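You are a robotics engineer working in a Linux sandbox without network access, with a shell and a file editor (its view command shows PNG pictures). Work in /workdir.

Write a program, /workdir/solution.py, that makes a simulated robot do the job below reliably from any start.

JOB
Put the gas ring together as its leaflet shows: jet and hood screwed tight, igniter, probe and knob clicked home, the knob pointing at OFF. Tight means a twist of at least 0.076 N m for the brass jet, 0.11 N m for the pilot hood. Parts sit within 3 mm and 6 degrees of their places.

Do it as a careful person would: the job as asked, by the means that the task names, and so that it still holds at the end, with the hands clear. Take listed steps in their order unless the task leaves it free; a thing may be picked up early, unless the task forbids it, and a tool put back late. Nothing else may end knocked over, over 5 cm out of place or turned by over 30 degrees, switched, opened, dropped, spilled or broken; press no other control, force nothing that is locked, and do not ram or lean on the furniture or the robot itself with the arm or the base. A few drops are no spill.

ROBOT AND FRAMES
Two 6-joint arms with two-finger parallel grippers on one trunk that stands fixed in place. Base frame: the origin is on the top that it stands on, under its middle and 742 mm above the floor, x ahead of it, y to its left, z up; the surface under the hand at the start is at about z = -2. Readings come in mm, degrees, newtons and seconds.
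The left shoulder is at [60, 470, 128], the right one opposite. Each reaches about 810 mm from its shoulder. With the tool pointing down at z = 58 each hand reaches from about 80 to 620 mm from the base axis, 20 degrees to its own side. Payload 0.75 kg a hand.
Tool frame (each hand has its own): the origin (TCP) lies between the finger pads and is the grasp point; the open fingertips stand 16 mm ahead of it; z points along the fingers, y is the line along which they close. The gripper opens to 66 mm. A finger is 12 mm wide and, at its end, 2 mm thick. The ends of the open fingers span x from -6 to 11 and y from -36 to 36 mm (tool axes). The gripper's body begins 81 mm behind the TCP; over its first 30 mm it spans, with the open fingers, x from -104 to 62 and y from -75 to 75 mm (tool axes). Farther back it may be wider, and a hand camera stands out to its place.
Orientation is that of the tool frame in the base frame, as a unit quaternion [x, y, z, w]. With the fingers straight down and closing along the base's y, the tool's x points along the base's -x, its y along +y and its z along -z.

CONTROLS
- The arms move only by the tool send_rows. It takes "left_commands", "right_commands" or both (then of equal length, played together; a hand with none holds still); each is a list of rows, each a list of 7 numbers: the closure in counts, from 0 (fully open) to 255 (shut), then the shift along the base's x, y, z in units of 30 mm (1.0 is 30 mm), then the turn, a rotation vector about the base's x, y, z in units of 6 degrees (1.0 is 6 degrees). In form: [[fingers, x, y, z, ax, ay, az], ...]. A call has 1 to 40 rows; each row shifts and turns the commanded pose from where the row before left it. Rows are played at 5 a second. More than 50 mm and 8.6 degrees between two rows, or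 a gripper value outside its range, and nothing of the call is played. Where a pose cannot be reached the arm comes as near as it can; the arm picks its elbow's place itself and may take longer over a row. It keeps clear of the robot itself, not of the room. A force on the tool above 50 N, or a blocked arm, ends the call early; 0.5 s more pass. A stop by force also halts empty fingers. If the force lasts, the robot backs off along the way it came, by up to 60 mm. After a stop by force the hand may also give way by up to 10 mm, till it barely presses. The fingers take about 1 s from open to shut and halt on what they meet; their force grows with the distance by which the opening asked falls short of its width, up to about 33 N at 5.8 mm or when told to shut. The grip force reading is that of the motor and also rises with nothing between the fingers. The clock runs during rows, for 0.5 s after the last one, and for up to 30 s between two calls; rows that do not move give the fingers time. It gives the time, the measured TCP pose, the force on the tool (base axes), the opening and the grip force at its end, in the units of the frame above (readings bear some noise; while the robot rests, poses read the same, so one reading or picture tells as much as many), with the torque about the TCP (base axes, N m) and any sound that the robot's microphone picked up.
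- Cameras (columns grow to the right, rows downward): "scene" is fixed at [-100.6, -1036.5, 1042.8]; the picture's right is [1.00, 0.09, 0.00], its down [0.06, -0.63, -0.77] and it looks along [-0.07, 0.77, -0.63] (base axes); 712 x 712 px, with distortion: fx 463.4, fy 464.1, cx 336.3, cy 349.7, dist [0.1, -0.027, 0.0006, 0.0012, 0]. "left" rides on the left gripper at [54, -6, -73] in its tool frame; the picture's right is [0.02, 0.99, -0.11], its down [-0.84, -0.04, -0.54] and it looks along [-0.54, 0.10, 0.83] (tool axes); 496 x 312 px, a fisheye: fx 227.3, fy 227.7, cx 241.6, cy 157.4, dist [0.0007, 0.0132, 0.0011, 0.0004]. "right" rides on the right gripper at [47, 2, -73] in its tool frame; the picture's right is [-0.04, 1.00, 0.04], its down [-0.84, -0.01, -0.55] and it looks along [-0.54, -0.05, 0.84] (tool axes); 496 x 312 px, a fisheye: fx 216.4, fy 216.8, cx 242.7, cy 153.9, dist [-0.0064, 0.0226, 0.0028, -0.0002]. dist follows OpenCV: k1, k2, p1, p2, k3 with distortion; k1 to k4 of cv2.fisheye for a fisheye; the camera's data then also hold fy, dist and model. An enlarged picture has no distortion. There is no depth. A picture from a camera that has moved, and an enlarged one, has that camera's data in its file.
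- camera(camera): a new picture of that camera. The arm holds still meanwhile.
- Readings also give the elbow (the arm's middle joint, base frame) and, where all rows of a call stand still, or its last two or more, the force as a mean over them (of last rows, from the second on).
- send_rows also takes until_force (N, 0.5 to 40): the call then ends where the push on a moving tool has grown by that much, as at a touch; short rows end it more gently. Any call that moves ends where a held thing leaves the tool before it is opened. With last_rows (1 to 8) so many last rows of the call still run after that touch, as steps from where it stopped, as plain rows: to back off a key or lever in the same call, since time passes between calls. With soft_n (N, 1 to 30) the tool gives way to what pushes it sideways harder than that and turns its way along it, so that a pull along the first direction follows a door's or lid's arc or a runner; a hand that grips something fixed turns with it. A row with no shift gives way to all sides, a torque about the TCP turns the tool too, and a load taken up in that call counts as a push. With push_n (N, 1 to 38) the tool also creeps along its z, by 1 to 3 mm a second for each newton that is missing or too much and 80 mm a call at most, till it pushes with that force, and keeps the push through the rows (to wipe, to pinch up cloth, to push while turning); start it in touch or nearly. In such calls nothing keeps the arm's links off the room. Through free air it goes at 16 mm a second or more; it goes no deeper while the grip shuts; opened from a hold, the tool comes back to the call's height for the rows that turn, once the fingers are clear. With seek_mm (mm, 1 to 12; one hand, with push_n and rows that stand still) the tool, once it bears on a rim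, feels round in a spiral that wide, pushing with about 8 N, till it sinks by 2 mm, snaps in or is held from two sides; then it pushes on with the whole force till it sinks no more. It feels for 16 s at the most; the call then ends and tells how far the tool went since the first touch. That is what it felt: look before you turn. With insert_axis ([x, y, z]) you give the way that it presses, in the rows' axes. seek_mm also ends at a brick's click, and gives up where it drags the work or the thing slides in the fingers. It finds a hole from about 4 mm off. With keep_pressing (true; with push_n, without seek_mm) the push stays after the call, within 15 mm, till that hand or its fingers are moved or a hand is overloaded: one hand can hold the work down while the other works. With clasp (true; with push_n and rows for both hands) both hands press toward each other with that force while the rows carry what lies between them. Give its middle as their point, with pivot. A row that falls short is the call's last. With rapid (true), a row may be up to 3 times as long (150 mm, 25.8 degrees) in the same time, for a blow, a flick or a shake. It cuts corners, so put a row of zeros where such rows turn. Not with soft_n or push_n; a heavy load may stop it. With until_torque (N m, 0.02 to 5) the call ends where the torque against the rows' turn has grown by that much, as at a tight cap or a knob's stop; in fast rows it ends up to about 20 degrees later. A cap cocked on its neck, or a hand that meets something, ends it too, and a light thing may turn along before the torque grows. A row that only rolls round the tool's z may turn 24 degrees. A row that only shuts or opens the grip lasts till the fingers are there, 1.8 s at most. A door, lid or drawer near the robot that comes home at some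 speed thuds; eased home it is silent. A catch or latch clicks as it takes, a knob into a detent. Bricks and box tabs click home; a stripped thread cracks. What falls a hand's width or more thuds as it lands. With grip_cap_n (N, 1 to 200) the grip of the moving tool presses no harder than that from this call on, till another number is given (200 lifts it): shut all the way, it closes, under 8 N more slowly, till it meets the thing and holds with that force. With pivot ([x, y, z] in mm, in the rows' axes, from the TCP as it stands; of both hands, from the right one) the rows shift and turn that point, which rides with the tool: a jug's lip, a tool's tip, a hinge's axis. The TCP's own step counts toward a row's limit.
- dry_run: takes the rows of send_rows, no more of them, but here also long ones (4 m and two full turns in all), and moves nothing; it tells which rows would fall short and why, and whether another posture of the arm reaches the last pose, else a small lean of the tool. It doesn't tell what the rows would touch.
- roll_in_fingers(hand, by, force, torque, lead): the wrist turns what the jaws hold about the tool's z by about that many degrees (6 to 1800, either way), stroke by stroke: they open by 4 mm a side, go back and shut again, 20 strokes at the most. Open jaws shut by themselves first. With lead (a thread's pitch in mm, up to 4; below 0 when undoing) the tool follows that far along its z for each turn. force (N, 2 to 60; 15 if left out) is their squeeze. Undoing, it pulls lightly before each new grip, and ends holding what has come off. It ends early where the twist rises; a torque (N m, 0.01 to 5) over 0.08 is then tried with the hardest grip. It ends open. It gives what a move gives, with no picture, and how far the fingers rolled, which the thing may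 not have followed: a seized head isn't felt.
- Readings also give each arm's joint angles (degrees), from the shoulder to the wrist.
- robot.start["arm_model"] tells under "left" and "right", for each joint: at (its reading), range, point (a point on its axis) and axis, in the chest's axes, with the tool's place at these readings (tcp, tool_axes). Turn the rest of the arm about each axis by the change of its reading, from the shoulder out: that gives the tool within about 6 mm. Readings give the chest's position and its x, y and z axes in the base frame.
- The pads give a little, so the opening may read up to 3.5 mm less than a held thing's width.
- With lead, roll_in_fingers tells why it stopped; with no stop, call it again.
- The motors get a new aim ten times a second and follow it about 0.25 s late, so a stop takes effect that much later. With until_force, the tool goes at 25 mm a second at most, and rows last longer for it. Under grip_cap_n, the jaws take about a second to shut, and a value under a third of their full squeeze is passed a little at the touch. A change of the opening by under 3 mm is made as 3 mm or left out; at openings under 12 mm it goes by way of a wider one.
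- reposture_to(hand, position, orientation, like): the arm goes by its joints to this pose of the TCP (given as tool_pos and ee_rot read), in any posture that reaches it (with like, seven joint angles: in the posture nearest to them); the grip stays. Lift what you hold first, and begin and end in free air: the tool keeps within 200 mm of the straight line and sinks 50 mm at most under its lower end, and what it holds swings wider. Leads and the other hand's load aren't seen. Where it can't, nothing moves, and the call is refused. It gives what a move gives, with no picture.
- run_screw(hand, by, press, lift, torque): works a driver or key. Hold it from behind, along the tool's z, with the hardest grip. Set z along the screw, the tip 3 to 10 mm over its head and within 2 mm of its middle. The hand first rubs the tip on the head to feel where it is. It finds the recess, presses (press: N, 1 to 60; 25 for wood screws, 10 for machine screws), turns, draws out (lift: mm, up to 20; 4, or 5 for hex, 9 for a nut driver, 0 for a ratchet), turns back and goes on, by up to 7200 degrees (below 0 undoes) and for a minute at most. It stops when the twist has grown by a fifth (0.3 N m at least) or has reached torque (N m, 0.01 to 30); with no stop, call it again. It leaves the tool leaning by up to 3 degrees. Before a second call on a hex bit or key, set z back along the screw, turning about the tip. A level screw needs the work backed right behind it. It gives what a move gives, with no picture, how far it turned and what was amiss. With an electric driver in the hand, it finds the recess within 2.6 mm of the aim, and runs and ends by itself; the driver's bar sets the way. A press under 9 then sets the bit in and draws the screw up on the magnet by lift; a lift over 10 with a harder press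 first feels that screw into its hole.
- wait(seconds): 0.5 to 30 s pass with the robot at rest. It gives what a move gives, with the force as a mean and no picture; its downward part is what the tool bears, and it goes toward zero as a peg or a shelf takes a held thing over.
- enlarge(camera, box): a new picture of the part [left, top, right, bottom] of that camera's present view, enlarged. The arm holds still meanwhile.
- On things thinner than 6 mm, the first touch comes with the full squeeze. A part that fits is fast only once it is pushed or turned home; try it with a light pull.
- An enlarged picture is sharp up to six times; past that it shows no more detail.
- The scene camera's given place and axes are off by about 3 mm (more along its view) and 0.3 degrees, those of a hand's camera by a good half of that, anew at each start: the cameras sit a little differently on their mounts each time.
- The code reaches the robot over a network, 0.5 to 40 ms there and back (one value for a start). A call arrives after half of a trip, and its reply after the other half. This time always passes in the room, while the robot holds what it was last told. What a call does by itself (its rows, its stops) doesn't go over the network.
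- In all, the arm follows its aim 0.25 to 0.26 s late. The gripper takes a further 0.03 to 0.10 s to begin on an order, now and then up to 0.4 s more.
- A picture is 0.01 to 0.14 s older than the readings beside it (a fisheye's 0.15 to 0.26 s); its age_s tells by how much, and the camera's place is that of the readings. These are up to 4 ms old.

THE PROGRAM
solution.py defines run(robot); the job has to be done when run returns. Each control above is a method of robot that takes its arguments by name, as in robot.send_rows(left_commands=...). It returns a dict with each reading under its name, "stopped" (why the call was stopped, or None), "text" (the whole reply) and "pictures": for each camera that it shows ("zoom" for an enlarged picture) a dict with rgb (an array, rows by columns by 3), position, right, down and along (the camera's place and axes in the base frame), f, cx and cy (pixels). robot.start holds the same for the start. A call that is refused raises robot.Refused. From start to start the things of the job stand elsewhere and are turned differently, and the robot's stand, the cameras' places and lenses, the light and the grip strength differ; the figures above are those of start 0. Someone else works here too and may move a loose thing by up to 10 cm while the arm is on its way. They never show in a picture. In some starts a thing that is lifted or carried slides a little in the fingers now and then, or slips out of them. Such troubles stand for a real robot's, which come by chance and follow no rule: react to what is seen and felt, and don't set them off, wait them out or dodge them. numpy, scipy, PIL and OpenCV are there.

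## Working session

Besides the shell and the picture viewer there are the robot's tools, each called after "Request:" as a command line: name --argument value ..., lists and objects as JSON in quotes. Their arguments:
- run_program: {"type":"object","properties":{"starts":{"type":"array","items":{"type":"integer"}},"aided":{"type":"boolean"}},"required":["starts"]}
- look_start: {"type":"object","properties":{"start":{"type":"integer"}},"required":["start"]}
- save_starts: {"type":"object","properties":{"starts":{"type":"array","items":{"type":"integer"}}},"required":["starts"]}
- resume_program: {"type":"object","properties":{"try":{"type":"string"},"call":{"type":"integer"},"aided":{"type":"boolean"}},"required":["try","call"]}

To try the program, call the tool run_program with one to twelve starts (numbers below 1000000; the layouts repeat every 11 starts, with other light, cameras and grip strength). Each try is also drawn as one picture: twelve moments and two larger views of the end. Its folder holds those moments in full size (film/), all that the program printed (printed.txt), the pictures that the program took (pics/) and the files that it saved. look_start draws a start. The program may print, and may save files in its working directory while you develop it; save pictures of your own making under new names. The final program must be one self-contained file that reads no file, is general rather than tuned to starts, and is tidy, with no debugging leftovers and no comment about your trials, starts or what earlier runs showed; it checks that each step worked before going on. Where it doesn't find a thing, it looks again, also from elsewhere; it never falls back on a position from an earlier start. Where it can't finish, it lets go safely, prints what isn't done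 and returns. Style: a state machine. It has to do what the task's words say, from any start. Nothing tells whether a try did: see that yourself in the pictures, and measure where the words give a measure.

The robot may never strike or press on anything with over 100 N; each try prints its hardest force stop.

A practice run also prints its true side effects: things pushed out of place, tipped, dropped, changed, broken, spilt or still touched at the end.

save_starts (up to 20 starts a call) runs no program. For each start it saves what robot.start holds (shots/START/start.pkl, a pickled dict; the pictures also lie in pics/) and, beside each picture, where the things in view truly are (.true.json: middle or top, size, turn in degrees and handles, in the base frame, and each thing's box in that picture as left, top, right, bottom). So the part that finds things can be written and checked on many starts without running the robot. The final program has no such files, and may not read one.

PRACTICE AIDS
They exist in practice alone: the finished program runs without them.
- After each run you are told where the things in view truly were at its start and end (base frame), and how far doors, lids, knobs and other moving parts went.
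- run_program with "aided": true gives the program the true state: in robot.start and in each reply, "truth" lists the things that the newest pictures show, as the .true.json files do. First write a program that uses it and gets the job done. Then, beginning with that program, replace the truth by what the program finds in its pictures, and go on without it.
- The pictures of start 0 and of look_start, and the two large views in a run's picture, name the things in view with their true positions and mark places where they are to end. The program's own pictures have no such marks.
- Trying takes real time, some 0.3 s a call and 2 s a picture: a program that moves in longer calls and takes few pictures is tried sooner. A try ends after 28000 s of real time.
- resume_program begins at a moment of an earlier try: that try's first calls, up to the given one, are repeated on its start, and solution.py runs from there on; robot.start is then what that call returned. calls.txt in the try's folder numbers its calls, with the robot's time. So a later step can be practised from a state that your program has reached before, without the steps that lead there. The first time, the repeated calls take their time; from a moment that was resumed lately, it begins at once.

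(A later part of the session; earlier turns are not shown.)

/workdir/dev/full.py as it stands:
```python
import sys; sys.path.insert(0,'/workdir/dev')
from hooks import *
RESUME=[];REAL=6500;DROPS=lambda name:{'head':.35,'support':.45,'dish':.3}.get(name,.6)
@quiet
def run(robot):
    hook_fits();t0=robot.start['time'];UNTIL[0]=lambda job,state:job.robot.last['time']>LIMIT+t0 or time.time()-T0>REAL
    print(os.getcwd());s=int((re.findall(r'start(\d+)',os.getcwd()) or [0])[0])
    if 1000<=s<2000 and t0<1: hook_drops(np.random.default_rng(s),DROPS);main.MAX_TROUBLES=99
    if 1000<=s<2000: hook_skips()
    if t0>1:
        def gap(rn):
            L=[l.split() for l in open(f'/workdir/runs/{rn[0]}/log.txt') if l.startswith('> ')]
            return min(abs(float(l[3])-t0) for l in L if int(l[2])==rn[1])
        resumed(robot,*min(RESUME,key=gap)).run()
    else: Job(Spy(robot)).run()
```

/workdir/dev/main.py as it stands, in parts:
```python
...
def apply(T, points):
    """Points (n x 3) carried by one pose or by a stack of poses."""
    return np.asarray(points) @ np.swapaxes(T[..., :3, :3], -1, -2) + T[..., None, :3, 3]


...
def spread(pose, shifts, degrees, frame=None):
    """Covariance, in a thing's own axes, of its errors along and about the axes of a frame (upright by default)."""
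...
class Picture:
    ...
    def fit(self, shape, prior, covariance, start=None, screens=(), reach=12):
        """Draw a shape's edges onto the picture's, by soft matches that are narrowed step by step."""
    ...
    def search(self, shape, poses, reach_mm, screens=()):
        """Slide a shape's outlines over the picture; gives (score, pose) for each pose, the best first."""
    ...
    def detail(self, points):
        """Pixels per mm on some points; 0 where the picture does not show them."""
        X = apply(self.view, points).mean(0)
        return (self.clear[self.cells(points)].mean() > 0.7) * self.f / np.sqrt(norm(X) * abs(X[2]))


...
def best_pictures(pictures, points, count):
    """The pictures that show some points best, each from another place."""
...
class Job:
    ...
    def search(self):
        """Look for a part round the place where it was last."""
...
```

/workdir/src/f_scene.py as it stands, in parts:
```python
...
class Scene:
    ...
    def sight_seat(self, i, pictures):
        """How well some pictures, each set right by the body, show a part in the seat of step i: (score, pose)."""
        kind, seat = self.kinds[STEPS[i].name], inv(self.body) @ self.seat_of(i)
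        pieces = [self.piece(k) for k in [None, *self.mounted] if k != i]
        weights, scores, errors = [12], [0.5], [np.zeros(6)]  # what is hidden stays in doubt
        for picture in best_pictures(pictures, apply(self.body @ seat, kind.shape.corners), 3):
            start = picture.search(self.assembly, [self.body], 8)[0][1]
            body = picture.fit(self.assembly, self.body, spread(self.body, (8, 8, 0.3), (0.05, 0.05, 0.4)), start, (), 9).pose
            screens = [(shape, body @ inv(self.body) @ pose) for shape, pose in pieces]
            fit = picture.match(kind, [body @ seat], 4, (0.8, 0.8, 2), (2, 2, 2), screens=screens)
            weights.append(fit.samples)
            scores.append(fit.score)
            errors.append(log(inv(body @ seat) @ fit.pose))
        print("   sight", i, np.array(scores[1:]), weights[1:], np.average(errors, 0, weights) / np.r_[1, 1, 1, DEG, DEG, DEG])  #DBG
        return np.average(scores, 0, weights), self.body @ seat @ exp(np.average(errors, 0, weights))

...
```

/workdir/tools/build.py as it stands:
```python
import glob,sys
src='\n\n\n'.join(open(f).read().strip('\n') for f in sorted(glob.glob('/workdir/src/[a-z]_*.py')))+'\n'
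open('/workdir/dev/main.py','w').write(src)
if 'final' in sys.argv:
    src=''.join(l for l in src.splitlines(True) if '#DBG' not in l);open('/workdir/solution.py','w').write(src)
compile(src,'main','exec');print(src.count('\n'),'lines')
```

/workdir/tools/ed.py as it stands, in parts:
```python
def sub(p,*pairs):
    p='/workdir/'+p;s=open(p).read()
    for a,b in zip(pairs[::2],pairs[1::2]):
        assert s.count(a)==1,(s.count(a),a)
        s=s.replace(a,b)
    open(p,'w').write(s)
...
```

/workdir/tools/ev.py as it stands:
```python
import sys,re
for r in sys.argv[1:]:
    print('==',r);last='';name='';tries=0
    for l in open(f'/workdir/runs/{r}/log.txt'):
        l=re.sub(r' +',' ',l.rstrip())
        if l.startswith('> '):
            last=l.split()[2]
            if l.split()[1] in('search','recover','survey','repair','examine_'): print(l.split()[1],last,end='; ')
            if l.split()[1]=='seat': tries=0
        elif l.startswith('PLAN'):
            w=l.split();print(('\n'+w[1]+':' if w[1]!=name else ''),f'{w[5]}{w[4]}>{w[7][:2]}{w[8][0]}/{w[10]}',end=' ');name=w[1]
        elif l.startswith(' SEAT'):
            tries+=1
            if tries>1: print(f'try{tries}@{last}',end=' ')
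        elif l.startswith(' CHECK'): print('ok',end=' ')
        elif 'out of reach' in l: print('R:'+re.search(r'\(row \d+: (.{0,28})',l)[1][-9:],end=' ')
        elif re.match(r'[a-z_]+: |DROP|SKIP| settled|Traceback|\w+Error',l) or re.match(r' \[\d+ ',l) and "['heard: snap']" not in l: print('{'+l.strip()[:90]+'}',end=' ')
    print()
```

```bash
cd /workdir && cat dev/hooks.py
```

```text
import sys,pickle,os,re,time,traceback,json
sys.path.insert(0,'/workdir/dev')
import main
from main import *
np.set_printoptions(precision=2,suppress=True,linewidth=200)
N=[0]
def draw(pic,shape,pose,screens=(),im=None,col=(0,255,255)):
    if im is None: im=np.ascontiguousarray((255*(pic.rgb/255)**.6).astype(np.uint8))
    P,u,n=pic.samples(shape,pose,screens);t=n[:,::-1]*(1,-1)
    for a,b in zip(u-1.5*t,u+1.5*t): cv2.line(im,tuple(np.round(a*16).astype(int)),tuple(np.round(b*16).astype(int)),col,1,cv2.LINE_AA,4)
    return im
def err(A,B): return log(inv(A)@B)/np.r_[1,1,1,DEG,DEG,DEG]
main.err=err
def hook_fits():
    old=Picture.fit;oldm=Picture.match;last=[]
    def show(self,shape,r,screens,who):
        im=draw(self,shape,r.pose,screens);N[0]+=1
        cv2.putText(im,'%d %s %.2f'%(N[0],who,r.score),(4,22),0,.8,(255,255,0),2)
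        cv2.imwrite('fit%03d.jpg'%N[0],im[...,::-1]);print('#%d'%N[0],end='')
    def fit(self,shape,prior,cov,start=None,screens=(),*a,**k):
        r=old(self,shape,prior,cov,start,screens,*a,**k);who=sys._getframe(1).f_code.co_name
        if who=='match': last.append((shape,r,screens))
        elif who.startswith('see') or who=='find_body_again': show(self,shape,r,screens,who)
        return r
    def match(self,*a,**k):
        last.clear();r=oldm(self,*a,**k);show(self,*[l for l in last if l[1].score==r.score][0],sys._getframe(1).f_code.co_name)
        return r
    Picture.fit=fit;Picture.match=match
Picture.__getstate__=lambda s:{k:v for k,v in s.__dict__.items() if k not in('edge_maps','tints','clear')}
NAMES={'air collar':('collar',18.6),'burner dish':('dish',11.2),'burner cross':('cross',21.3),'burner head':('head',8.9),'pan support':('support',43.5),'brass jet':('jet',7.5),'pilot hood':('hood',6.9),'spark igniter':('igniter',26.7),'flame probe':('probe',26.7),'gas knob':('knob',10.9)}
def truth_of(start):
    import glob
    seen={}
    for f in glob.glob(f'/workdir/shots/{start}/pics/*.true.json'):
        d=json.load(open(f));d=d if isinstance(d,list) else d.get('things',d)
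        for t in d: seen[(t['name'],tuple(round(x) for x in t['centre']))]=t
    return list(seen.values())
def load_truth(job,things,parts=True):
    for t in things:
        T=shift(*t['centre'])@rz(t['yaw']);s=job.scale
        if t['name']=='gas ring body':
            if not parts: job.body=T@shift(-32.6,-7.5,-27.1)
        elif t['name'] in NAMES and parts:
            n,h=NAMES[t['name']];job.loose.append(Part(job.kinds[n],T@shift(20.6*s*(n=='support'),0,-h*s)@rz(90*(n=='knob'))))
def extra(r):
    return [l for l in r['text'].split('\n') if not re.match('(time|left_|right_|chest|left joints|right joints)',l)]
class Spy:
    def __init__(s,robot,keep=True):
        s.r=robot;s.start=robot.start;s.Refused=robot.Refused;s.n=0;s.last=robot.start;s.f=open('rec.pkl','wb') if keep else None;s.dump(('start',{},robot.start))
    def dump(s,x):
        if s.f: pickle.dump(x,s.f);s.f.flush()
    def __getattr__(s,name):
        def call(**k):
            r=getattr(s.r,name)(**k);s.n+=1;s.dump((name,k,r))
            if name!='enlarge':
                s.last=r;e=extra(r)
                if e: print('      [%d %s]'%(s.n,name),e)
            return r
        return call
def records(run):
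    f=open(f'/workdir/runs/{run}/rec.pkl','rb')
    while True:
        try: yield pickle.load(f)
        except (EOFError,pickle.UnpicklingError): return
class Replay:
    Refused=RuntimeError
    def __init__(s,run): s.it=records(run);s.start=next(s.it)[2];s.n=0
    def __getattr__(s,name):
        def call(**k):
            n,_,r=next(s.it);s.n+=1;assert n==name,(n,name,s.n)
            return r
        return call
def which(robot):
    for s in range(20):
        d=pickle.load(open(f'/workdir/shots/{s}/start.pkl','rb'))
        if norm(np.subtract(d['left_tool_pos'],robot.start['left_tool_pos']))<1: return s
def quiet(f):
    def run(robot):
        out=sys.stdout;sys.stdout=open('log.txt','w',buffering=1)
        try: f(robot)
        except SystemError: print('\n-')
        except Exception: traceback.print_exc(file=sys.stdout)
        sys.stdout=out;print(''.join(l[:200] for l in open('log.txt').readlines()[-2:]))
    return run
class P(pickle.Pickler):
    def persistent_id(s,o):
        if type(o) in(float,int,str,tuple): return None
        if isinstance(o,(Spy,Replay)): return 'robot'
        if isinstance(o,Kind): return o.name
def save_state(job,state,n):
    d=dict(job.__dict__)
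    if state.__name__ not in('take_stock','calibrate'): d['pictures']=[]
    with open('state%d.pkl'%n,'wb') as f:
        pickle.dump(job.scene.scale,f);P(f).dump((d,state.__name__))
    if d['pictures']: os.link('state%d.pkl'%n,'stock%d.pkl'%n);os.remove('state%d.pkl'%n)
def load_state(robot,run,n,base='state'):
    job=Job.__new__(Job);f=open(f'/workdir/runs/{run}/{base}{n}.pkl','rb');scale=pickle.load(f);kinds=kinds_of(scale)
    class U(pickle.Unpickler):
        def persistent_load(s,i): return robot if i=='robot' else kinds[i]
    d,name=U(f).load();job.__dict__.update(d)
    if robot is not None: robot.n=n
    return job,name
kinds_of=cache(make_kinds)
T0=time.time()
def trace(job,state):
    r=job.robot;print('>',state.__name__,r.n,r.last['time'],round(time.time()-T0));save_state(job,state,r.n)
    if UNTIL[0](job,state): raise SystemError('until')
UNTIL=[lambda job,state:False]
Job.trace=trace
def states_of(run):
    import glob
    return sorted(int(f.split('state')[-1][:-4]) for f in glob.glob(f'/workdir/runs/{run}/state*.pkl'))
def pics_of(run,first=None):
    S=states_of(run);n0=S[0] if first is None else first;job=None
    for i,(name,k,r) in enumerate(records(run)):
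        n=n0+i
        if name=='enlarge' and job:
            yield n,state,job,Picture(r['pictures']['zoom'],job.arms[k['camera']=='right'])
        elif job:
            for a in job.arms: a.note(r)
        if n in S: job,state=load_state(None,run,n)
def ortho(p,T,half,res=.1):
    a=np.arange(-half,half,res);X,Y=np.meshgrid(a,-a)
    u=p.project(apply(T,np.stack([X,Y,0*X],-1).reshape(-1,3))).reshape(len(a),len(a),2).astype(np.float32)
    return cv2.remap(p.rgb,u,None,cv2.INTER_LINEAR)
def grid(ims,cols,out='/workdir/pics/m.png',size=None):
    if size: ims=[cv2.resize(i,(size,size*i.shape[0]//i.shape[1]),interpolation=cv2.INTER_AREA) for i in ims]
    ims=list(ims)+[0*ims[0]]*(-len(ims)%cols)
    cv2.imwrite(out,np.vstack([np.hstack(ims[i:i+cols]) for i in range(0,len(ims),cols)])[...,::-1])

FIRST=[None]
Job.first_state=lambda job,state:getattr(job,FIRST[0]) if FIRST[0] else state
def resumed(robot,run,n):
    base='state' if os.path.exists(f'/workdir/runs/{run}/state{n}.pkl') else 'stock'
    job,FIRST[0]=load_state(Spy(robot),run,n,base)
    job.scene.set_scale(job.scene.scale);upgrade(job)
    for p in job.scene.loose:
        p.kind=job.scene.kinds[p.kind.name]
        if p.penalties.shape[1]!=len(p.kind.grasps): p.penalties=np.zeros((2,len(p.kind.grasps)))
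        p.__dict__.setdefault('fast',False)
    return job
def upgrade(job):
    sc=job.scene
    if not isinstance(sc.__dict__.get('strays'),dict): sc.strays={}
    sc.__dict__.setdefault('ruled_out',[]);sc.__dict__.setdefault('holders',[]);job.__dict__.setdefault('surveyed',False)
    for p in sc.loose+[job.part]*(job.part is not None): p.__dict__.setdefault('tumbled',False);p.__dict__.setdefault('examined',False)
def hook_skips():
    old=Job.finish
    Scene.todo=property(lambda s:[i for i in range(len(STEPS)) if i not in s.mounted and i not in s.__dict__.get('skipped',())])
    def finish(job):
        sc=job.scene
        if sc.body is None or not sc.todo or job.grasp is not None: return old(job)
        names={STEPS[sc.todo[0]].name}
        for s in STEPS:
            if s.base in names: names.add(s.name)
        print('SKIP:',names);sc.skipped=sc.__dict__.get('skipped',set())|{i for i in sc.todo if STEPS[i].name in names}
        job.counts.clear();job.part=None
        return job.plan
    finish.__name__='finish';Job.finish=finish
def hook_drops(rng,p):
    old=Job.carry;follow=Arm.follow;done=set()
    def carry(job):
        if job.step not in done:
            done.add(job.step)
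            if rng.random()<p(job.part.kind.name):
                def dropping(arm,path):
                    Arm.follow=follow;k=min(int(rng.integers(2,7)),len(path)-1);print('DROP',job.part.kind.name,k,len(path),arm.tool_at(path[k])[:3,3])
                    send=arm.robot.send_rows
                    class R:
                        def send_rows(s,**kw):
                            rows=kw[arm.side+'_commands'];c=255*(1-(arm.width+8)/66)
                            kw[arm.side+'_commands']=[[c if i>=k-1 else r[0]]+r[1:] for i,r in enumerate(rows)];return send(**kw)
                    r=arm.robot;arm.robot=R()
                    try: follow(arm,path[:k+2])
                    finally: arm.robot=r
                    arm.rest();raise Trouble('dropped on purpose')
                Arm.follow=dropping
        return old(job)
    carry.__name__='carry';Job.carry=carry
```

```bash
cd /workdir && python3 - <<'E'
import sys; sys.path.insert(0,'tools')
from ed import *
sub('src/f_scene.py',
'''        weights, scores, errors = [12], [0.5], [np.zeros(6)]  # what is hidden stays in doubt
        for picture in best_pictures(pictures, apply(self.body @ seat, kind.shape.corners), 3):
            start = picture.search(self.assembly, [self.body], 8)[0][1]
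            body = picture.fit(self.assembly, self.body, spread(self.body, (8, 8, 0.3), (0.05, 0.05, 0.4)), start, (), 9).pose
''','''        corners = apply(self.body @ seat, kind.shape.corners)
        weights, scores, errors = [12], [0.5], [np.zeros(6)]  # what is hidden stays in doubt
        for picture in best_pictures([picture for picture in pictures if picture.detail(corners) > 1.5], corners, 3):
            start = picture.search(self.assembly, [self.body], 8)[0][1]
            body, score, *_ = picture.fit(self.assembly, self.body, spread(self.body, (8, 8, 0.3), (0.05, 0.05, 0.4)), start, (), 9)
            if score < 0.42:
                continue
''')
E
python3 tools/build.py && (cat dev/full.py; echo "LIMIT=3000") > solution.py && rm -rf runs/033_* runs/036_start101* && du -sh runs && df -h . | tail -1
```

```text
2328 lines
22G	runs
/dev/vda        252G   23G   59G  29% /
```

Request:
run_program --starts '[40,41,52,53,54,55,56,57,58,59]'

```text
start 40: the program ran to its end; ended at 2050 s after 1959 calls; force stops 0; side effects: none; picture: runs/039_start40/film.png
truly, at the start (base frame, mm): gas ring body middle [232.0, 142.0, 24.0], turned -96.0 degrees; air collar middle [414.0, 455.0, 15.0], turned 95.0 degrees; burner dish middle [248.0, 400.0, 7.0], turned -80.0 degrees; burner cross middle [479.0, 385.0, 18.0], turned -97.0 degrees; burner head middle [437.0, 203.0, 5.0], turned -101.0 degrees; burner head middle [479.0, 168.0, 5.0], turned -51.0 degrees; burner head middle [457.0, 58.0, 5.0], turned -75.0 degrees; burner head middle [132.0, -285.0, 5.0], turned -55.0 degrees; pan support middle [295.0, -139.0, 48.0], turned -92.0 degrees; pan support middle [343.0, -141.0, 48.0], turned -92.0 degrees; pan support middle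 [391.0, -143.0, 48.0], turned -92.0 degrees; pan support middle [439.0, -145.0, 48.0], turned -92.0 degrees; brass jet middle [201.0, -187.0, 3.0], turned 173.0 degrees; pilot hood middle [491.0, -225.0, 3.0], turned 93.0 degrees; spark igniter middle [325.0, -225.0, 33.0], turned -92.0 degrees; flame probe middle [423.0, -215.0, 31.0], turned -34.0 degrees
truly, at the end (base frame, mm): gas ring body middle [232.0, 142.0, 24.0], turned -96.0 degrees; air collar middle [228.0, 177.0, 53.0], turned -6.0 degrees; burner dish middle [228.0, 177.0, 40.0], turned -87.0 degrees; burner cross middle [229.0, 177.0, 85.0], turned 174.0 degrees; burner head middle [190.0, 181.0, 93.0], turned -37.0 degrees; burner head middle [225.0, 138.0, 93.0], turned 17.0 degrees; burner head middle [233.0, 217.0, 93.0], turned -55.0 degrees; burner head middle [268.0, 173.0, 93.0], turned -46.0 degrees; pan support middle [164.0, 126.0, 74.0], turned -141.0 degrees; pan support middle [279.0, 113.0, 74.0], turned -51.0 degrees; pan support middle [178.0, 239.0, 73.0], turned 129.0 degrees; pan support middle [290.0, 226.0, 73.0], turned 39.0 degrees; pilot hood middle [229.0, 177.0, 107.0], turned 8.0 degrees; spark igniter middle [208.0, 201.0, 64.0], turned 66.0 degrees; flame probe middle [203.0, 156.0, 64.0], turned -25.0 degrees; gas knob middle [194.0, 47.0, 43.0], turned -97.0 degrees
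> finish 1958 2038.5 3387
The gas ring is assembled.

start 41: the program ran to its end; ended at 3008 s after 2634 calls; force stops 0; side effects: none; picture: runs/039_start41/film.png
truly, at the start (base frame, mm): gas ring body middle [231.0, 63.0, 20.0], turned -178.0 degrees; air collar middle [552.0, 465.0, 12.0], turned 19.0 degrees; burner dish middle [253.0, 372.0, 4.0], turned -88.0 degrees; burner cross middle [446.0, 357.0, 14.0], turned -82.0 degrees; burner head middle [148.0, -99.0, 1.0], turned -82.0 degrees; burner head middle [425.0, 175.0, 1.0], turned -69.0 degrees; burner head middle [538.0, -157.0, 1.0], turned -70.0 degrees; burner head middle [497.0, 260.0, 1.0], turned 97.0 degrees; pan support middle [284.0, -171.0, 45.0], turned -83.0 degrees; pan support middle [333.0, -165.0, 45.0], turned -83.0 degrees; pan support middle [381.0, -159.0, 45.0], turned -83.0 degrees; pan support middle [429.0, -153.0, 45.0], turned -83.0 degrees; brass jet middle [197.0, -87.0, 0.0], turned -170.0 degrees; pilot hood middle [408.0, -12.0, -1.0], turned -152.0 degrees; spark igniter middle [329.0, -252.0, 30.0], turned -83.0 degrees; flame probe middle [406.0, -242.0, 30.0], turned -83.0 degrees
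truly, at the end (base frame, mm): gas ring body middle [231.0, 62.0, 20.0], turned -178.0 degrees; air collar middle [265.0, 71.0, 50.0], turned 92.0 degrees; burner dish middle [265.0, 73.0, 37.0], turned -93.0 degrees; burner cross middle [265.0, 71.0, 83.0], turned -89.0 degrees; burner head middle [304.0, 72.0, 91.0], turned -144.0 degrees; burner head middle [264.0, 110.0, 91.0], turned 143.0 degrees; burner head middle [266.0, 32.0, 91.0], turned -22.0 degrees; burner head middle [225.0, 70.0, 91.0], turned 66.0 degrees; pan support middle [244.0, -70.0, 21.0], turned -98.0 degrees; pan support middle [324.0, 16.0, 70.0], turned -43.0 degrees; pan support middle [322.0, 131.0, 71.0], turned 47.0 degrees; pan support middle [206.0, 127.0, 70.0], turned 137.0 degrees; brass jet middle [265.0, 71.0, 49.0], turned 101.0 degrees; pilot hood middle [265.0, 71.0, 105.0], turned -48.0 degrees; spark igniter middle [287.0, 95.0, 61.0], turned -124.0 degrees; flame probe middle [241.0, 94.0, 61.0], turned -60.0 degrees

-

start 52: the program ran to its end; ended at 1813 s after 1777 calls; force stops 0; side effects: none; picture: runs/039_start52/film.png
truly, at the start (base frame, mm): gas ring body middle [231.0, 63.0, 20.0], turned -178.0 degrees; air collar middle [552.0, 465.0, 12.0], turned 19.0 degrees; burner dish middle [253.0, 372.0, 4.0], turned -88.0 degrees; burner cross middle [446.0, 357.0, 14.0], turned -82.0 degrees; burner head middle [148.0, -99.0, 1.0], turned -82.0 degrees; burner head middle [425.0, 175.0, 1.0], turned -69.0 degrees; burner head middle [538.0, -157.0, 1.0], turned -70.0 degrees; burner head middle [497.0, 260.0, 1.0], turned 97.0 degrees; pan support middle [284.0, -171.0, 45.0], turned -83.0 degrees; pan support middle [333.0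, -165.0, 45.0], turned -83.0 degrees; pan support middle [381.0, -159.0, 45.0], turned -83.0 degrees; pan support middle [429.0, -153.0, 45.0], turned -83.0 degrees; brass jet middle [188.0, -101.0, 0.0], turned -174.0 degrees; pilot hood middle [408.0, -12.0, -1.0], turned -152.0 degrees; spark igniter middle [329.0, -252.0, 30.0], turned -83.0 degrees; flame probe middle [406.0, -242.0, 30.0], turned -83.0 degrees
truly, at the end (base frame, mm): gas ring body middle [229.0, 65.0, 20.0], turned -180.0 degrees; air collar middle [263.0, 74.0, 50.0], turned 90.0 degrees; burner dish middle [264.0, 73.0, 37.0], turned -96.0 degrees; burner cross middle [263.0, 73.0, 83.0], turned -90.0 degrees; burner head middle [302.0, 73.0, 91.0], turned -147.0 degrees; burner head middle [262.0, 113.0, 91.0], turned 139.0 degrees; burner head middle [262.0, 33.0, 91.0], turned -70.0 degrees; burner head middle [223.0, 73.0, 91.0], turned 77.0 degrees; pan support middle [204.0, 131.0, 71.0], turned 135.0 degrees; pan support middle [321.0, 17.0, 70.0], turned -45.0 degrees; pan support middle [206.0, 16.0, 70.0], turned -135.0 degrees; pan support middle [320.0, 131.0, 70.0], turned 45.0 degrees; brass jet middle [263.0, 74.0, 49.0], turned 37.0 degrees; pilot hood middle [263.0, 73.0, 105.0], turned -57.0 degrees; spark igniter middle [286.0, 97.0, 61.0], turned -125.0 degrees; flame probe middle [240.0, 97.0, 61.0], turned -59.0 degrees
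> finish 1776 1802.7 3045
The gas ring is assembled.

start 53: the program ran to its end; ended at 3011 s after 2424 calls; force stops 0; side effects: ring finger2 is still touched; picture: runs/039_start53/film.png
truly, at the start (base frame, mm): gas ring body middle [241.0, 151.0, 23.0], turned -175.0 degrees; air collar middle [183.0, 349.0, 15.0], turned -82.0 degrees; burner dish middle [327.0, 363.0, 7.0], turned 17.0 degrees; burner cross middle [486.0, 438.0, 18.0], turned 111.0 degrees; burner head middle [594.0, 433.0, 5.0], turned -86.0 degrees; burner head middle [195.0, -152.0, 5.0], turned 118.0 degrees; burner head middle [460.0, 332.0, 5.0], turned 81.0 degrees; burner head middle [345.0, -34.0, 5.0], turned -95.0 degrees; pan support middle [305.0, -130.0, 48.0], turned -87.0 degrees; pan support middle [353.0, -127.0, 48.0], turned -87.0 degrees; pan support middle [401.0, -124.0, 48.0], turned -87.0 degrees; pan support middle [449.0, -122.0, 48.0], turned -87.0 degrees; brass jet middle [164.0, -11.0, 3.0], turned 1.0 degrees; pilot hood middle [433.0, 153.0, 3.0], turned 126.0 degrees; spark igniter middle [405.0, -202.0, 31.0], turned 88.0 degrees; flame probe middle [352.0, -185.0, 31.0], turned 29.0 degrees
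truly, at the end (base frame, mm): gas ring body middle [205.0, 196.0, 23.0], turned 169.0 degrees; air collar middle [239.0, 198.0, 53.0], turned -102.0 degrees; burner dish middle [240.0, 197.0, 40.0], turned -37.0 degrees; burner cross middle [240.0, 198.0, 84.0], turned 78.0 degrees; burner head middle [248.0, 236.0, 93.0], turned 149.0 degrees; burner head middle [232.0, 160.0, 93.0], turned -150.0 degrees; burner head middle [201.0, 207.0, 93.0], turned 78.0 degrees; burner head middle [279.0, 190.0, 93.0], turned -180.0 degrees; pan support middle [303.0, -130.0, 48.0], turned -87.0 degrees; pan support middle [194.0, 263.0, 72.0], turned 124.0 degrees; pan support middle [282.0, 132.0, 94.0], turned -56.0 degrees; pan support middle [186.0, 164.0, 66.0], turned -151.0 degrees; brass jet middle [239.0, 198.0, 51.0], turned 111.0 degrees; pilot hood middle [240.0, 198.0, 106.0], turned -17.0 degrees; spark igniter middle [265.0, 215.0, 63.0], turned -54.0 degrees; flame probe middle [221.0, 224.0, 64.0], turned 7.0 degrees

-

start 54: the program ran to its end; ended at 1895 s after 1813 calls; force stops 0; side effects: none; picture: runs/039_start54/film.png
truly, at the start (base frame, mm): gas ring body middle [307.0, 137.0, 27.0], turned -83.0 degrees; air collar middle [419.0, 510.0, 18.0], turned -154.0 degrees; burner dish middle [269.0, 420.0, 10.0], turned -20.0 degrees; burner cross middle [438.0, 369.0, 21.0], turned -70.0 degrees; burner head middle [395.0, 447.0, 8.0], turned -82.0 degrees; burner head middle [473.0, 270.0, 8.0], turned -102.0 degrees; burner head middle [461.0, 190.0, 8.0], turned -112.0 degrees; burner head middle [505.0, 115.0, 8.0], turned -103.0 degrees; pan support middle [352.0, -82.0, 53.0], turned -88.0 degrees; pan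 support middle [402.0, -81.0, 53.0], turned -88.0 degrees; pan support middle [451.0, -79.0, 53.0], turned -88.0 degrees; pan support middle [501.0, -77.0, 53.0], turned -88.0 degrees; brass jet middle [122.0, 42.0, 6.0], turned 51.0 degrees; pilot hood middle [179.0, -296.0, 6.0], turned 77.0 degrees; spark igniter middle [452.0, -155.0, 35.0], turned -48.0 degrees; flame probe middle [382.0, -146.0, 35.0], turned -131.0 degrees
truly, at the end (base frame, mm): gas ring body middle [305.0, 141.0, 27.0], turned -82.0 degrees; air collar middle [292.0, 175.0, 58.0], turned 9.0 degrees; burner dish middle [292.0, 174.0, 44.0], turned -26.0 degrees; burner cross middle [292.0, 175.0, 91.0], turned -83.0 degrees; burner head middle [252.0, 170.0, 99.0], turned -74.0 degrees; burner head middle [297.0, 135.0, 99.0], turned 144.0 degrees; burner head middle [287.0, 215.0, 99.0], turned -113.0 degrees; burner head middle [332.0, 180.0, 99.0], turned -130.0 degrees; pan support middle [358.0, 125.0, 78.0], turned -37.0 degrees; pan support middle [242.0, 109.0, 78.0], turned -127.0 degrees; pan support middle [225.0, 225.0, 78.0], turned 142.0 degrees; pan support middle [343.0, 241.0, 78.0], turned 53.0 degrees; brass jet middle [292.0, 175.0, 56.0], turned 120.0 degrees; pilot hood middle [292.0, 175.0, 113.0], turned -15.0 degrees; spark igniter middle [266.0, 195.0, 69.0], turned -72.0 degrees; flame probe middle [272.0, 148.0, 69.0], turned -167.0 degrees
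> finish 1812 1882.0 3201
The gas ring is assembled.

start 55: the program ran to its end; ended at 1909 s after 1817 calls; force stops 0; side effects: none; picture: runs/039_start55/film.png
truly, at the start (base frame, mm): gas ring body middle [251.0, 175.0, 25.0], turned -174.0 degrees; air collar middle [467.0, 501.0, 17.0], turned -120.0 degrees; burner dish middle [293.0, 439.0, 10.0], turned 9.0 degrees; burner cross middle [438.0, 374.0, 20.0], turned -86.0 degrees; burner head middle [425.0, 232.0, 7.0], turned 129.0 degrees; burner head middle [564.0, 435.0, 7.0], turned 26.0 degrees; burner head middle [127.0, -34.0, 7.0], turned -96.0 degrees; burner head middle [445.0, 92.0, 7.0], turned -91.0 degrees; pan support middle [343.0, -123.0, 49.0], turned -74.0 degrees; pan support middle [388.0, -110.0, 49.0], turned -74.0 degrees; pan support middle [433.0, -97.0, 49.0], turned -74.0 degrees; pan support middle [477.0, -85.0, 49.0], turned -74.0 degrees; brass jet middle [214.0, -37.0, 6.0], turned 117.0 degrees; pilot hood middle [456.0, 181.0, 5.0], turned -119.0 degrees; spark igniter middle [401.0, -210.0, 33.0], turned -13.0 degrees; gas knob middle [494.0, 41.0, 9.0], turned -114.0 degrees
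truly, at the end (base frame, mm): gas ring body middle [250.0, 175.0, 25.0], turned -174.0 degrees; air collar middle [281.0, 186.0, 54.0], turned -86.0 degrees; burner dish middle [280.0, 186.0, 41.0], turned 0.0 degrees; burner cross middle [281.0, 186.0, 85.0], turned -174.0 degrees; burner head middle [243.0, 183.0, 93.0], turned 147.0 degrees; burner head middle [285.0, 149.0, 93.0], turned -162.0 degrees; burner head middle [320.0, 190.0, 93.0], turned -103.0 degrees; burner head middle [277.0, 224.0, 93.0], turned -172.0 degrees; pan support middle [331.0, 247.0, 74.0], turned 52.0 degrees; pan support middle [341.0, 138.0, 73.0], turned -39.0 degrees; pan support middle [232.0, 125.0, 74.0], turned -129.0 degrees; pan support middle [221.0, 235.0, 73.0], turned 141.0 degrees; brass jet middle [281.0, 186.0, 52.0], turned -125.0 degrees; pilot hood middle [281.0, 186.0, 106.0], turned 68.0 degrees; spark igniter middle [301.0, 210.0, 65.0], turned -141.0 degrees; flame probe middle [257.0, 206.0, 65.0], turned -9.0 degrees
> finish 1816 1897.1 3052
The gas ring is assembled.

start 56: the program ran to its end; ended at 1682 s after 1621 calls; force stops 0; side effects: none; picture: runs/039_start56/film.png
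truly, at the start (base frame, mm): gas ring body middle [115.0, 240.0, 20.0], turned 8.0 degrees; air collar middle [411.0, 596.0, 11.0], turned 152.0 degrees; burner dish middle [226.0, 563.0, 3.0], turned 110.0 degrees; burner cross middle [517.0, 574.0, 14.0], turned -82.0 degrees; burner head middle [442.0, 387.0, 1.0], turned 19.0 degrees; burner head middle [339.0, 244.0, 1.0], turned 8.0 degrees; burner head middle [256.0, -25.0, 1.0], turned -100.0 degrees; burner head middle [361.0, 310.0, 1.0], turned 82.0 degrees; pan support middle [333.0, 1.0, 45.0], turned -90.0 degrees; pan support middle [382.0, 1.0, 45.0], turned -90.0 degrees; pan support middle [431.0, 2.0, 45.0], turned -90.0 degrees; pan support middle [480.0, 2.0, 45.0], turned -90.0 degrees; brass jet middle [112.0, 16.0, -1.0], turned -18.0 degrees; pilot hood middle [389.0, 406.0, -1.0], turned -10.0 degrees; spark igniter middle [367.0, -85.0, 30.0], turned -90.0 degrees; flame probe middle [446.0, -85.0, 30.0], turned -90.0 degrees
truly, at the end (base frame, mm): gas ring body middle [115.0, 239.0, 20.0], turned 8.0 degrees; air collar middle [82.0, 226.0, 51.0], turned -174.0 degrees; burner dish middle [81.0, 225.0, 37.0], turned 3.0 degrees; burner cross middle [81.0, 226.0, 83.0], turned -172.0 degrees; burner head middle [76.0, 266.0, 91.0], turned -172.0 degrees; burner head middle [87.0, 186.0, 91.0], turned -77.0 degrees; burner head middle [121.0, 231.0, 91.0], turned 70.0 degrees; burner head middle [42.0, 221.0, 91.0], turned 62.0 degrees; pan support middle [132.0, 292.0, 71.0], turned 53.0 degrees; pan support middle [15.0, 276.0, 71.0], turned 143.0 degrees; pan support middle [32.0, 161.0, 70.0], turned -127.0 degrees; pan support middle [147.0, 177.0, 70.0], turned -37.0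 degrees; brass jet middle [82.0, 226.0, 49.0], turned -125.0 degrees; pilot hood middle [81.0, 226.0, 105.0], turned -102.0 degrees; spark igniter middle [62.0, 200.0, 61.0], turned -53.0 degrees; flame probe middle [108.0, 206.0, 61.0], turned 67.0 degrees
> finish 1620 1670.4 2803
The gas ring is assembled.

start 57: the program ran to its end; ended at 1758 s after 1742 calls; force stops 0; side effects: none; picture: runs/039_start57/film.png
truly, at the start (base frame, mm): gas ring body middle [246.0, 96.0, 18.0], turned 87.0 degrees; air collar middle [240.0, 343.0, 9.0], turned 47.0 degrees; burner dish middle [302.0, 493.0, 2.0], turned 61.0 degrees; burner cross middle [506.0, 434.0, 12.0], turned 135.0 degrees; burner head middle [407.0, 153.0, -1.0], turned -64.0 degrees; burner head middle [432.0, 267.0, -1.0], turned 100.0 degrees; burner head middle [490.0, 278.0, -1.0], turned -155.0 degrees; burner head middle [494.0, 178.0, -1.0], turned -50.0 degrees; pan support middle [331.0, -142.0, 42.0], turned -90.0 degrees; pan support middle [378.0, -142.0, 42.0], turned -90.0 degrees; pan support middle [425.0, -141.0, 42.0], turned -90.0 degrees; pan support middle [472.0, -141.0, 42.0], turned -90.0 degrees; brass jet middle [204.0, -133.0, -2.0], turned 15.0 degrees; pilot hood middle [86.0, 33.0, -3.0], turned -137.0 degrees; spark igniter middle [364.0, -224.0, 27.0], turned -90.0 degrees; flame probe middle [443.0, -198.0, 25.0], turned 78.0 degrees
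truly, at the end (base frame, mm): gas ring body middle [246.0, 96.0, 18.0], turned 87.0 degrees; air collar middle [252.0, 62.0, 47.0], turned -3.0 degrees; burner dish middle [252.0, 63.0, 34.0], turned -16.0 degrees; burner cross middle [251.0, 62.0, 78.0], turned -3.0 degrees; burner head middle [290.0, 59.0, 86.0], turned -51.0 degrees; burner head middle [249.0, 23.0, 86.0], turned -5.0 degrees; burner head middle [213.0, 64.0, 86.0], turned 155.0 degrees; burner head middle [254.0, 100.0, 86.0], turned -174.0 degrees; pan support middle [199.0, 122.0, 66.0], turned 132.0 degrees; pan support middle [193.0, 11.0, 66.0], turned -138.0 degrees; pan support middle [311.0, 114.0, 66.0], turned 42.0 degrees; pan support middle [304.0, 5.0, 66.0], turned -48.0 degrees; brass jet middle [252.0, 63.0, 45.0], turned -35.0 degrees; pilot hood middle [251.0, 62.0, 99.0], turned 23.0 degrees; spark igniter middle [273.0, 39.0, 57.0], turned -29.0 degrees; flame probe middle [275.0, 84.0, 57.0], turned 45.0 degrees
> finish 1741 1745.5 3009
The gas ring is assembled.

start 58: the program ran to its end; ended at 2186 s after 2060 calls; force stops 0; side effects: none; picture: runs/039_start58/film.png
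truly, at the start (base frame, mm): gas ring body middle [217.0, 177.0, 23.0], turned 84.0 degrees; air collar middle [483.0, 529.0, 14.0], turned 162.0 degrees; burner dish middle [254.0, 463.0, 6.0], turned 70.0 degrees; burner cross middle [447.0, 420.0, 17.0], turned -104.0 degrees; burner head middle [416.0, 243.0, 4.0], turned 58.0 degrees; burner head middle [112.0, -73.0, 4.0], turned 59.0 degrees; burner head middle [473.0, 53.0, 4.0], turned 10.0 degrees; burner head middle [428.0, 325.0, 4.0], turned -95.0 degrees; pan support middle [291.0, -116.0, 47.0], turned 21.0 degrees; pan support middle [338.0, -86.0, 47.0], turned -80.0 degrees; pan support middle [385.0, -77.0, 47.0], turned -80.0 degrees; pan support middle [433.0, -69.0, 47.0], turned -80.0 degrees; brass jet middle [179.0, -31.0, 2.0], turned 47.0 degrees; pilot hood middle [375.0, 167.0, 2.0], turned 68.0 degrees; spark igniter middle [331.0, -157.0, 30.0], turned 19.0 degrees; flame probe middle [413.0, -143.0, 30.0], turned -142.0 degrees
truly, at the end (base frame, mm): gas ring body middle [217.0, 176.0, 23.0], turned 84.0 degrees; air collar middle [222.0, 142.0, 52.0], turned 84.0 degrees; burner dish middle [221.0, 141.0, 39.0], turned -3.0 degrees; burner cross middle [222.0, 142.0, 84.0], turned 174.0 degrees; burner head middle [261.0, 138.0, 92.0], turned -128.0 degrees; burner head middle [226.0, 181.0, 92.0], turned -7.0 degrees; burner head middle [183.0, 147.0, 92.0], turned 4.0 degrees; burner head middle [218.0, 103.0, 92.0], turned 151.0 degrees; pan support middle [160.0, 92.0, 71.0], turned -141.0 degrees; pan support middle [272.0, 80.0, 71.0], turned -51.0 degrees; pan support middle [284.0, 191.0, 71.0], turned 39.0 degrees; pan support middle [172.0, 204.0, 71.0], turned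 129.0 degrees; pilot hood middle [222.0, 142.0, 105.0], turned 24.0 degrees; spark igniter middle [242.0, 117.0, 63.0], turned -4.0 degrees; flame probe middle [246.0, 162.0, 63.0], turned -90.0 degrees; gas knob middle [255.0, 270.0, 42.0], turned 83.0 degrees
> finish 2059 2175.0 3622
The gas ring is assembled.

start 59: the program ran to its end; ended at 1822 s after 1817 calls; force stops 0; side effects: none; picture: runs/039_start59/film.png
truly, at the start (base frame, mm): gas ring body middle [224.0, 129.0, 22.0], turned 169.0 degrees; air collar middle [520.0, 468.0, 14.0], turned -158.0 degrees; burner dish middle [256.0, 448.0, 6.0], turned 19.0 degrees; burner cross middle [426.0, 399.0, 17.0], turned -88.0 degrees; burner head middle [161.0, -172.0, 4.0], turned -19.0 degrees; burner head middle [438.0, 230.0, 4.0], turned -98.0 degrees; burner head middle [455.0, 162.0, 4.0], turned -74.0 degrees; burner head middle [466.0, 64.0, 4.0], turned -97.0 degrees; pan support middle [270.0, -82.0, 47.0], turned -93.0 degrees; pan support middle [318.0, -85.0, 47.0], turned -93.0 degrees; pan support middle [366.0, -87.0, 47.0], turned -93.0 degrees; pan support middle [414.0, -89.0, 47.0], turned -93.0 degrees; brass jet middle [166.0, -84.0, 2.0], turned -79.0 degrees; pilot hood middle [451.0, 304.0, 2.0], turned -42.0 degrees; spark igniter middle [300.0, -169.0, 32.0], turned -93.0 degrees; flame probe middle [368.0, -196.0, 30.0], turned 70.0 degrees
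truly, at the end (base frame, mm): gas ring body middle [224.0, 129.0, 22.0], turned 169.0 degrees; air collar middle [259.0, 130.0, 52.0], turned -99.0 degrees; burner dish middle [260.0, 131.0, 39.0], turned 1.0 degrees; burner cross middle [259.0, 130.0, 84.0], turned -101.0 degrees; burner head middle [298.0, 123.0, 92.0], turned -151.0 degrees; burner head middle [266.0, 169.0, 92.0], turned 127.0 degrees; burner head middle [220.0, 138.0, 92.0], turned -120.0 degrees; burner head middle [252.0, 91.0, 92.0], turned -54.0 degrees; pan support middle [214.0, 197.0, 72.0], turned 124.0 degrees; pan support middle [326.0, 175.0, 72.0], turned 34.0 degrees; pan support middle [304.0, 64.0, 72.0], turned -56.0 degrees; pan support middle [193.0, 85.0, 72.0], turned -146.0 degrees; pilot hood middle [259.0, 130.0, 106.0], turned -144.0 degrees; flame probe middle [241.0, 157.0, 63.0], turned 42.0 degrees; gas knob middle [133.0, 174.0, 42.0], turned 168.0 degrees; long firebrick middle [305.0, -499.0, 35.0], turned 1.0 degrees
> finish 1816 1811.7 3056
The gas ring is assembled.
```

```bash
cd /workdir && python3 tools/ev.py 039_start41 039_start53 039_start58 039_start40
```

```text
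== 039_start41
survey 0; 
jet: L1.4>0T/0  L0.9>0T/2  L0.9>0T/2  L0.9>0T/2  L0.9>0T/2 ok 
igniter: R2.3>1T/20 ok 
probe: R1.9>2T/10 try2@508 ok 
collar: L3.3>3T/1 ok 
dish: L0.0>4T/0 ok 
cross: L0.5>5T/1 ok 
head: L1.5>9T/1 ok  L0.8>6T/1 search 830; {settled head 0.72 [493.91 312.26 0.47] [ 0. -0. 1.] -0.6}  L0.4>6T/0 ok  L1.4>8T/10 ok  R0.5>7T/0 ok 
hood: R7.2>NoF/1  L0.4>10T/0  L0.8>10T/1  L0.8>10T/0  L0.8>10T/1 ok 
support: R6.4>11F/0  L0.0>14T/0 {[1397 send_rows] ['stopped in row 5 (left hand): the held thing left the tool; the command} {carry: the left arm was stopped: stopped in row 5 (left hand): the held thing left the too} recover 1397; search 1398; R:the robot R:the robot survey 1540; survey 1764;  R6.4>11F/1  L0.0>14T/0 ok  R6.4>11F/1  L0.0>13T/0 ok  R0.2>12T/4 ok survey 2279; survey 2507; 
== 039_start53
survey 0; 
jet: L0.4>0T/0  L0.9>0T/2  L0.9>0T/2  L0.9>0T/2 ok 
igniter: R6.0>NoF/0  L0.0>1T/1 ok 
probe: R8.5>NoF/10  L0.4>2T/1 ok 
collar: L4.5>3T/10 ok 
dish: L0.0>4T/0 ok 
cross: L0.5>5T/1 ok 
head: L1.5>9T/0 ok  L0.4>6T/1 ok  L2.2>8T/10 ok  L3.3>7T/20 ok 
hood: L1.5>10T/1  L3.0>10T/1  L0.8>10T/1  L0.8>10T/0 ok 
support: R7.0>11F/9  L0.0>14T/0 {[1245 send_rows] ['stopped in row 3 (left hand): the held thing left the tool; the command} {carry: the left arm was stopped: stopped in row 3 (left hand): the held thing left the too} recover 1245; search 1246; R:the robot R:the robot R:the robot R:the robot R:the robot survey 1390; survey 1609; R:the robot R:the robot  R7.7>11F/7 try2@1862 try3@1862 try4@1862 try5@1862 try6@1862 {seat: the support did not go into its seat} recover 2082;  L0.1>14T/2 {take: the fingers missed the support}  L0.9>14T/3 {take: the fingers missed the support} search 2161; {settled support 0.62 [136.54 -35.5 3.29] [ 0.89 -0. 0.46] -0.7}  L6.7>14T/33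 ok  R9.2>11F/19 try2@2308 try3@2308 {seat: the support did not go into its seat} recover 2415; 
== 039_start58
survey 0; 
jet: L0.4>0T/1  L0.9>0T/2  L0.9>0T/2  L0.9>0T/1 ok 
igniter: R3.2>1T/20 ok 
probe: R6.8>NoF/0  L0.4>2T/1 ok 
collar: L1.6>3T/1 ok 
dish: L0.0>4T/0 ok 
cross: L0.4>5T/1 ok 
head: L1.5>9T/0 ok  L0.4>6T/0 ok  L0.4>8T/0 ok  L1.4>7T/10 ok 
hood: L1.9>10T/1  L0.8>10T/0  L0.8>10T/0  L0.8>10T/1 ok 
support: R6.9>12F/1  L0.0>11T/0 ok  R7.0>12F/3  L0.0>14T/0 ok  R12.6>12F/2 {[1475 send_rows] ['stopped in row 1 (right hand): the held thing left the tool; the comman} {lift: the right arm was stopped: stopped in row 1 (right hand): the held thing left the to} recover 1475; search 1476; survey 1544; {settled support 0.63 [ 281.33 -117.36 13.97] [0.98 0. 0.22] -0.6}  R4.7>13T/11 ok  R132.4>NoF/27  R132.5>NoF/28  R50.2>NoF/26  R17.1>12T/56  R14.0>12T/55 ok 
knob: L0.4>15T/0  L0.4>15T/0 ok 
== 039_start40
survey 0; 
jet: R6.4>NoF/1 search 159; {settled jet 0.73 [ 172.12 -133.91 2.47] [ 0.01 -0.02 1. ] -0.6}  R6.4>NoF/1  L0.4>0T/1  L0.9>0T/2  L0.9>0T/2  L0.9>0T/2 ok 
igniter: R6.0>NoF/0  L0.0>1T/0 ok 
probe: R5.6>2T/20  L0.6>2T/3 ok 
collar: L3.1>3T/2 ok 
dish: L0.0>4T/0 ok 
cross: L0.5>5T/2 ok 
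head: L1.5>9T/1 ok  L0.4>6T/1 ok  L0.9>8T/0 ok  R6.4>NoF/1  L0.4>7T/0 ok 
hood: R7.5>NoF/1  L1.5>10T/0  L3.0>10T/1  L0.8>10T/0  L3.0>10T/1 ok 
support: R9.5>14F/8 try2@1374  L0.0>13T/0 ok  R8.2>14F/8  L0.0>12T/0 ok  R8.5>11T/29 ok  R3.0>14T/10 ok 
knob: R1.8>15T/10  R1.2>15T/0 ok 
```

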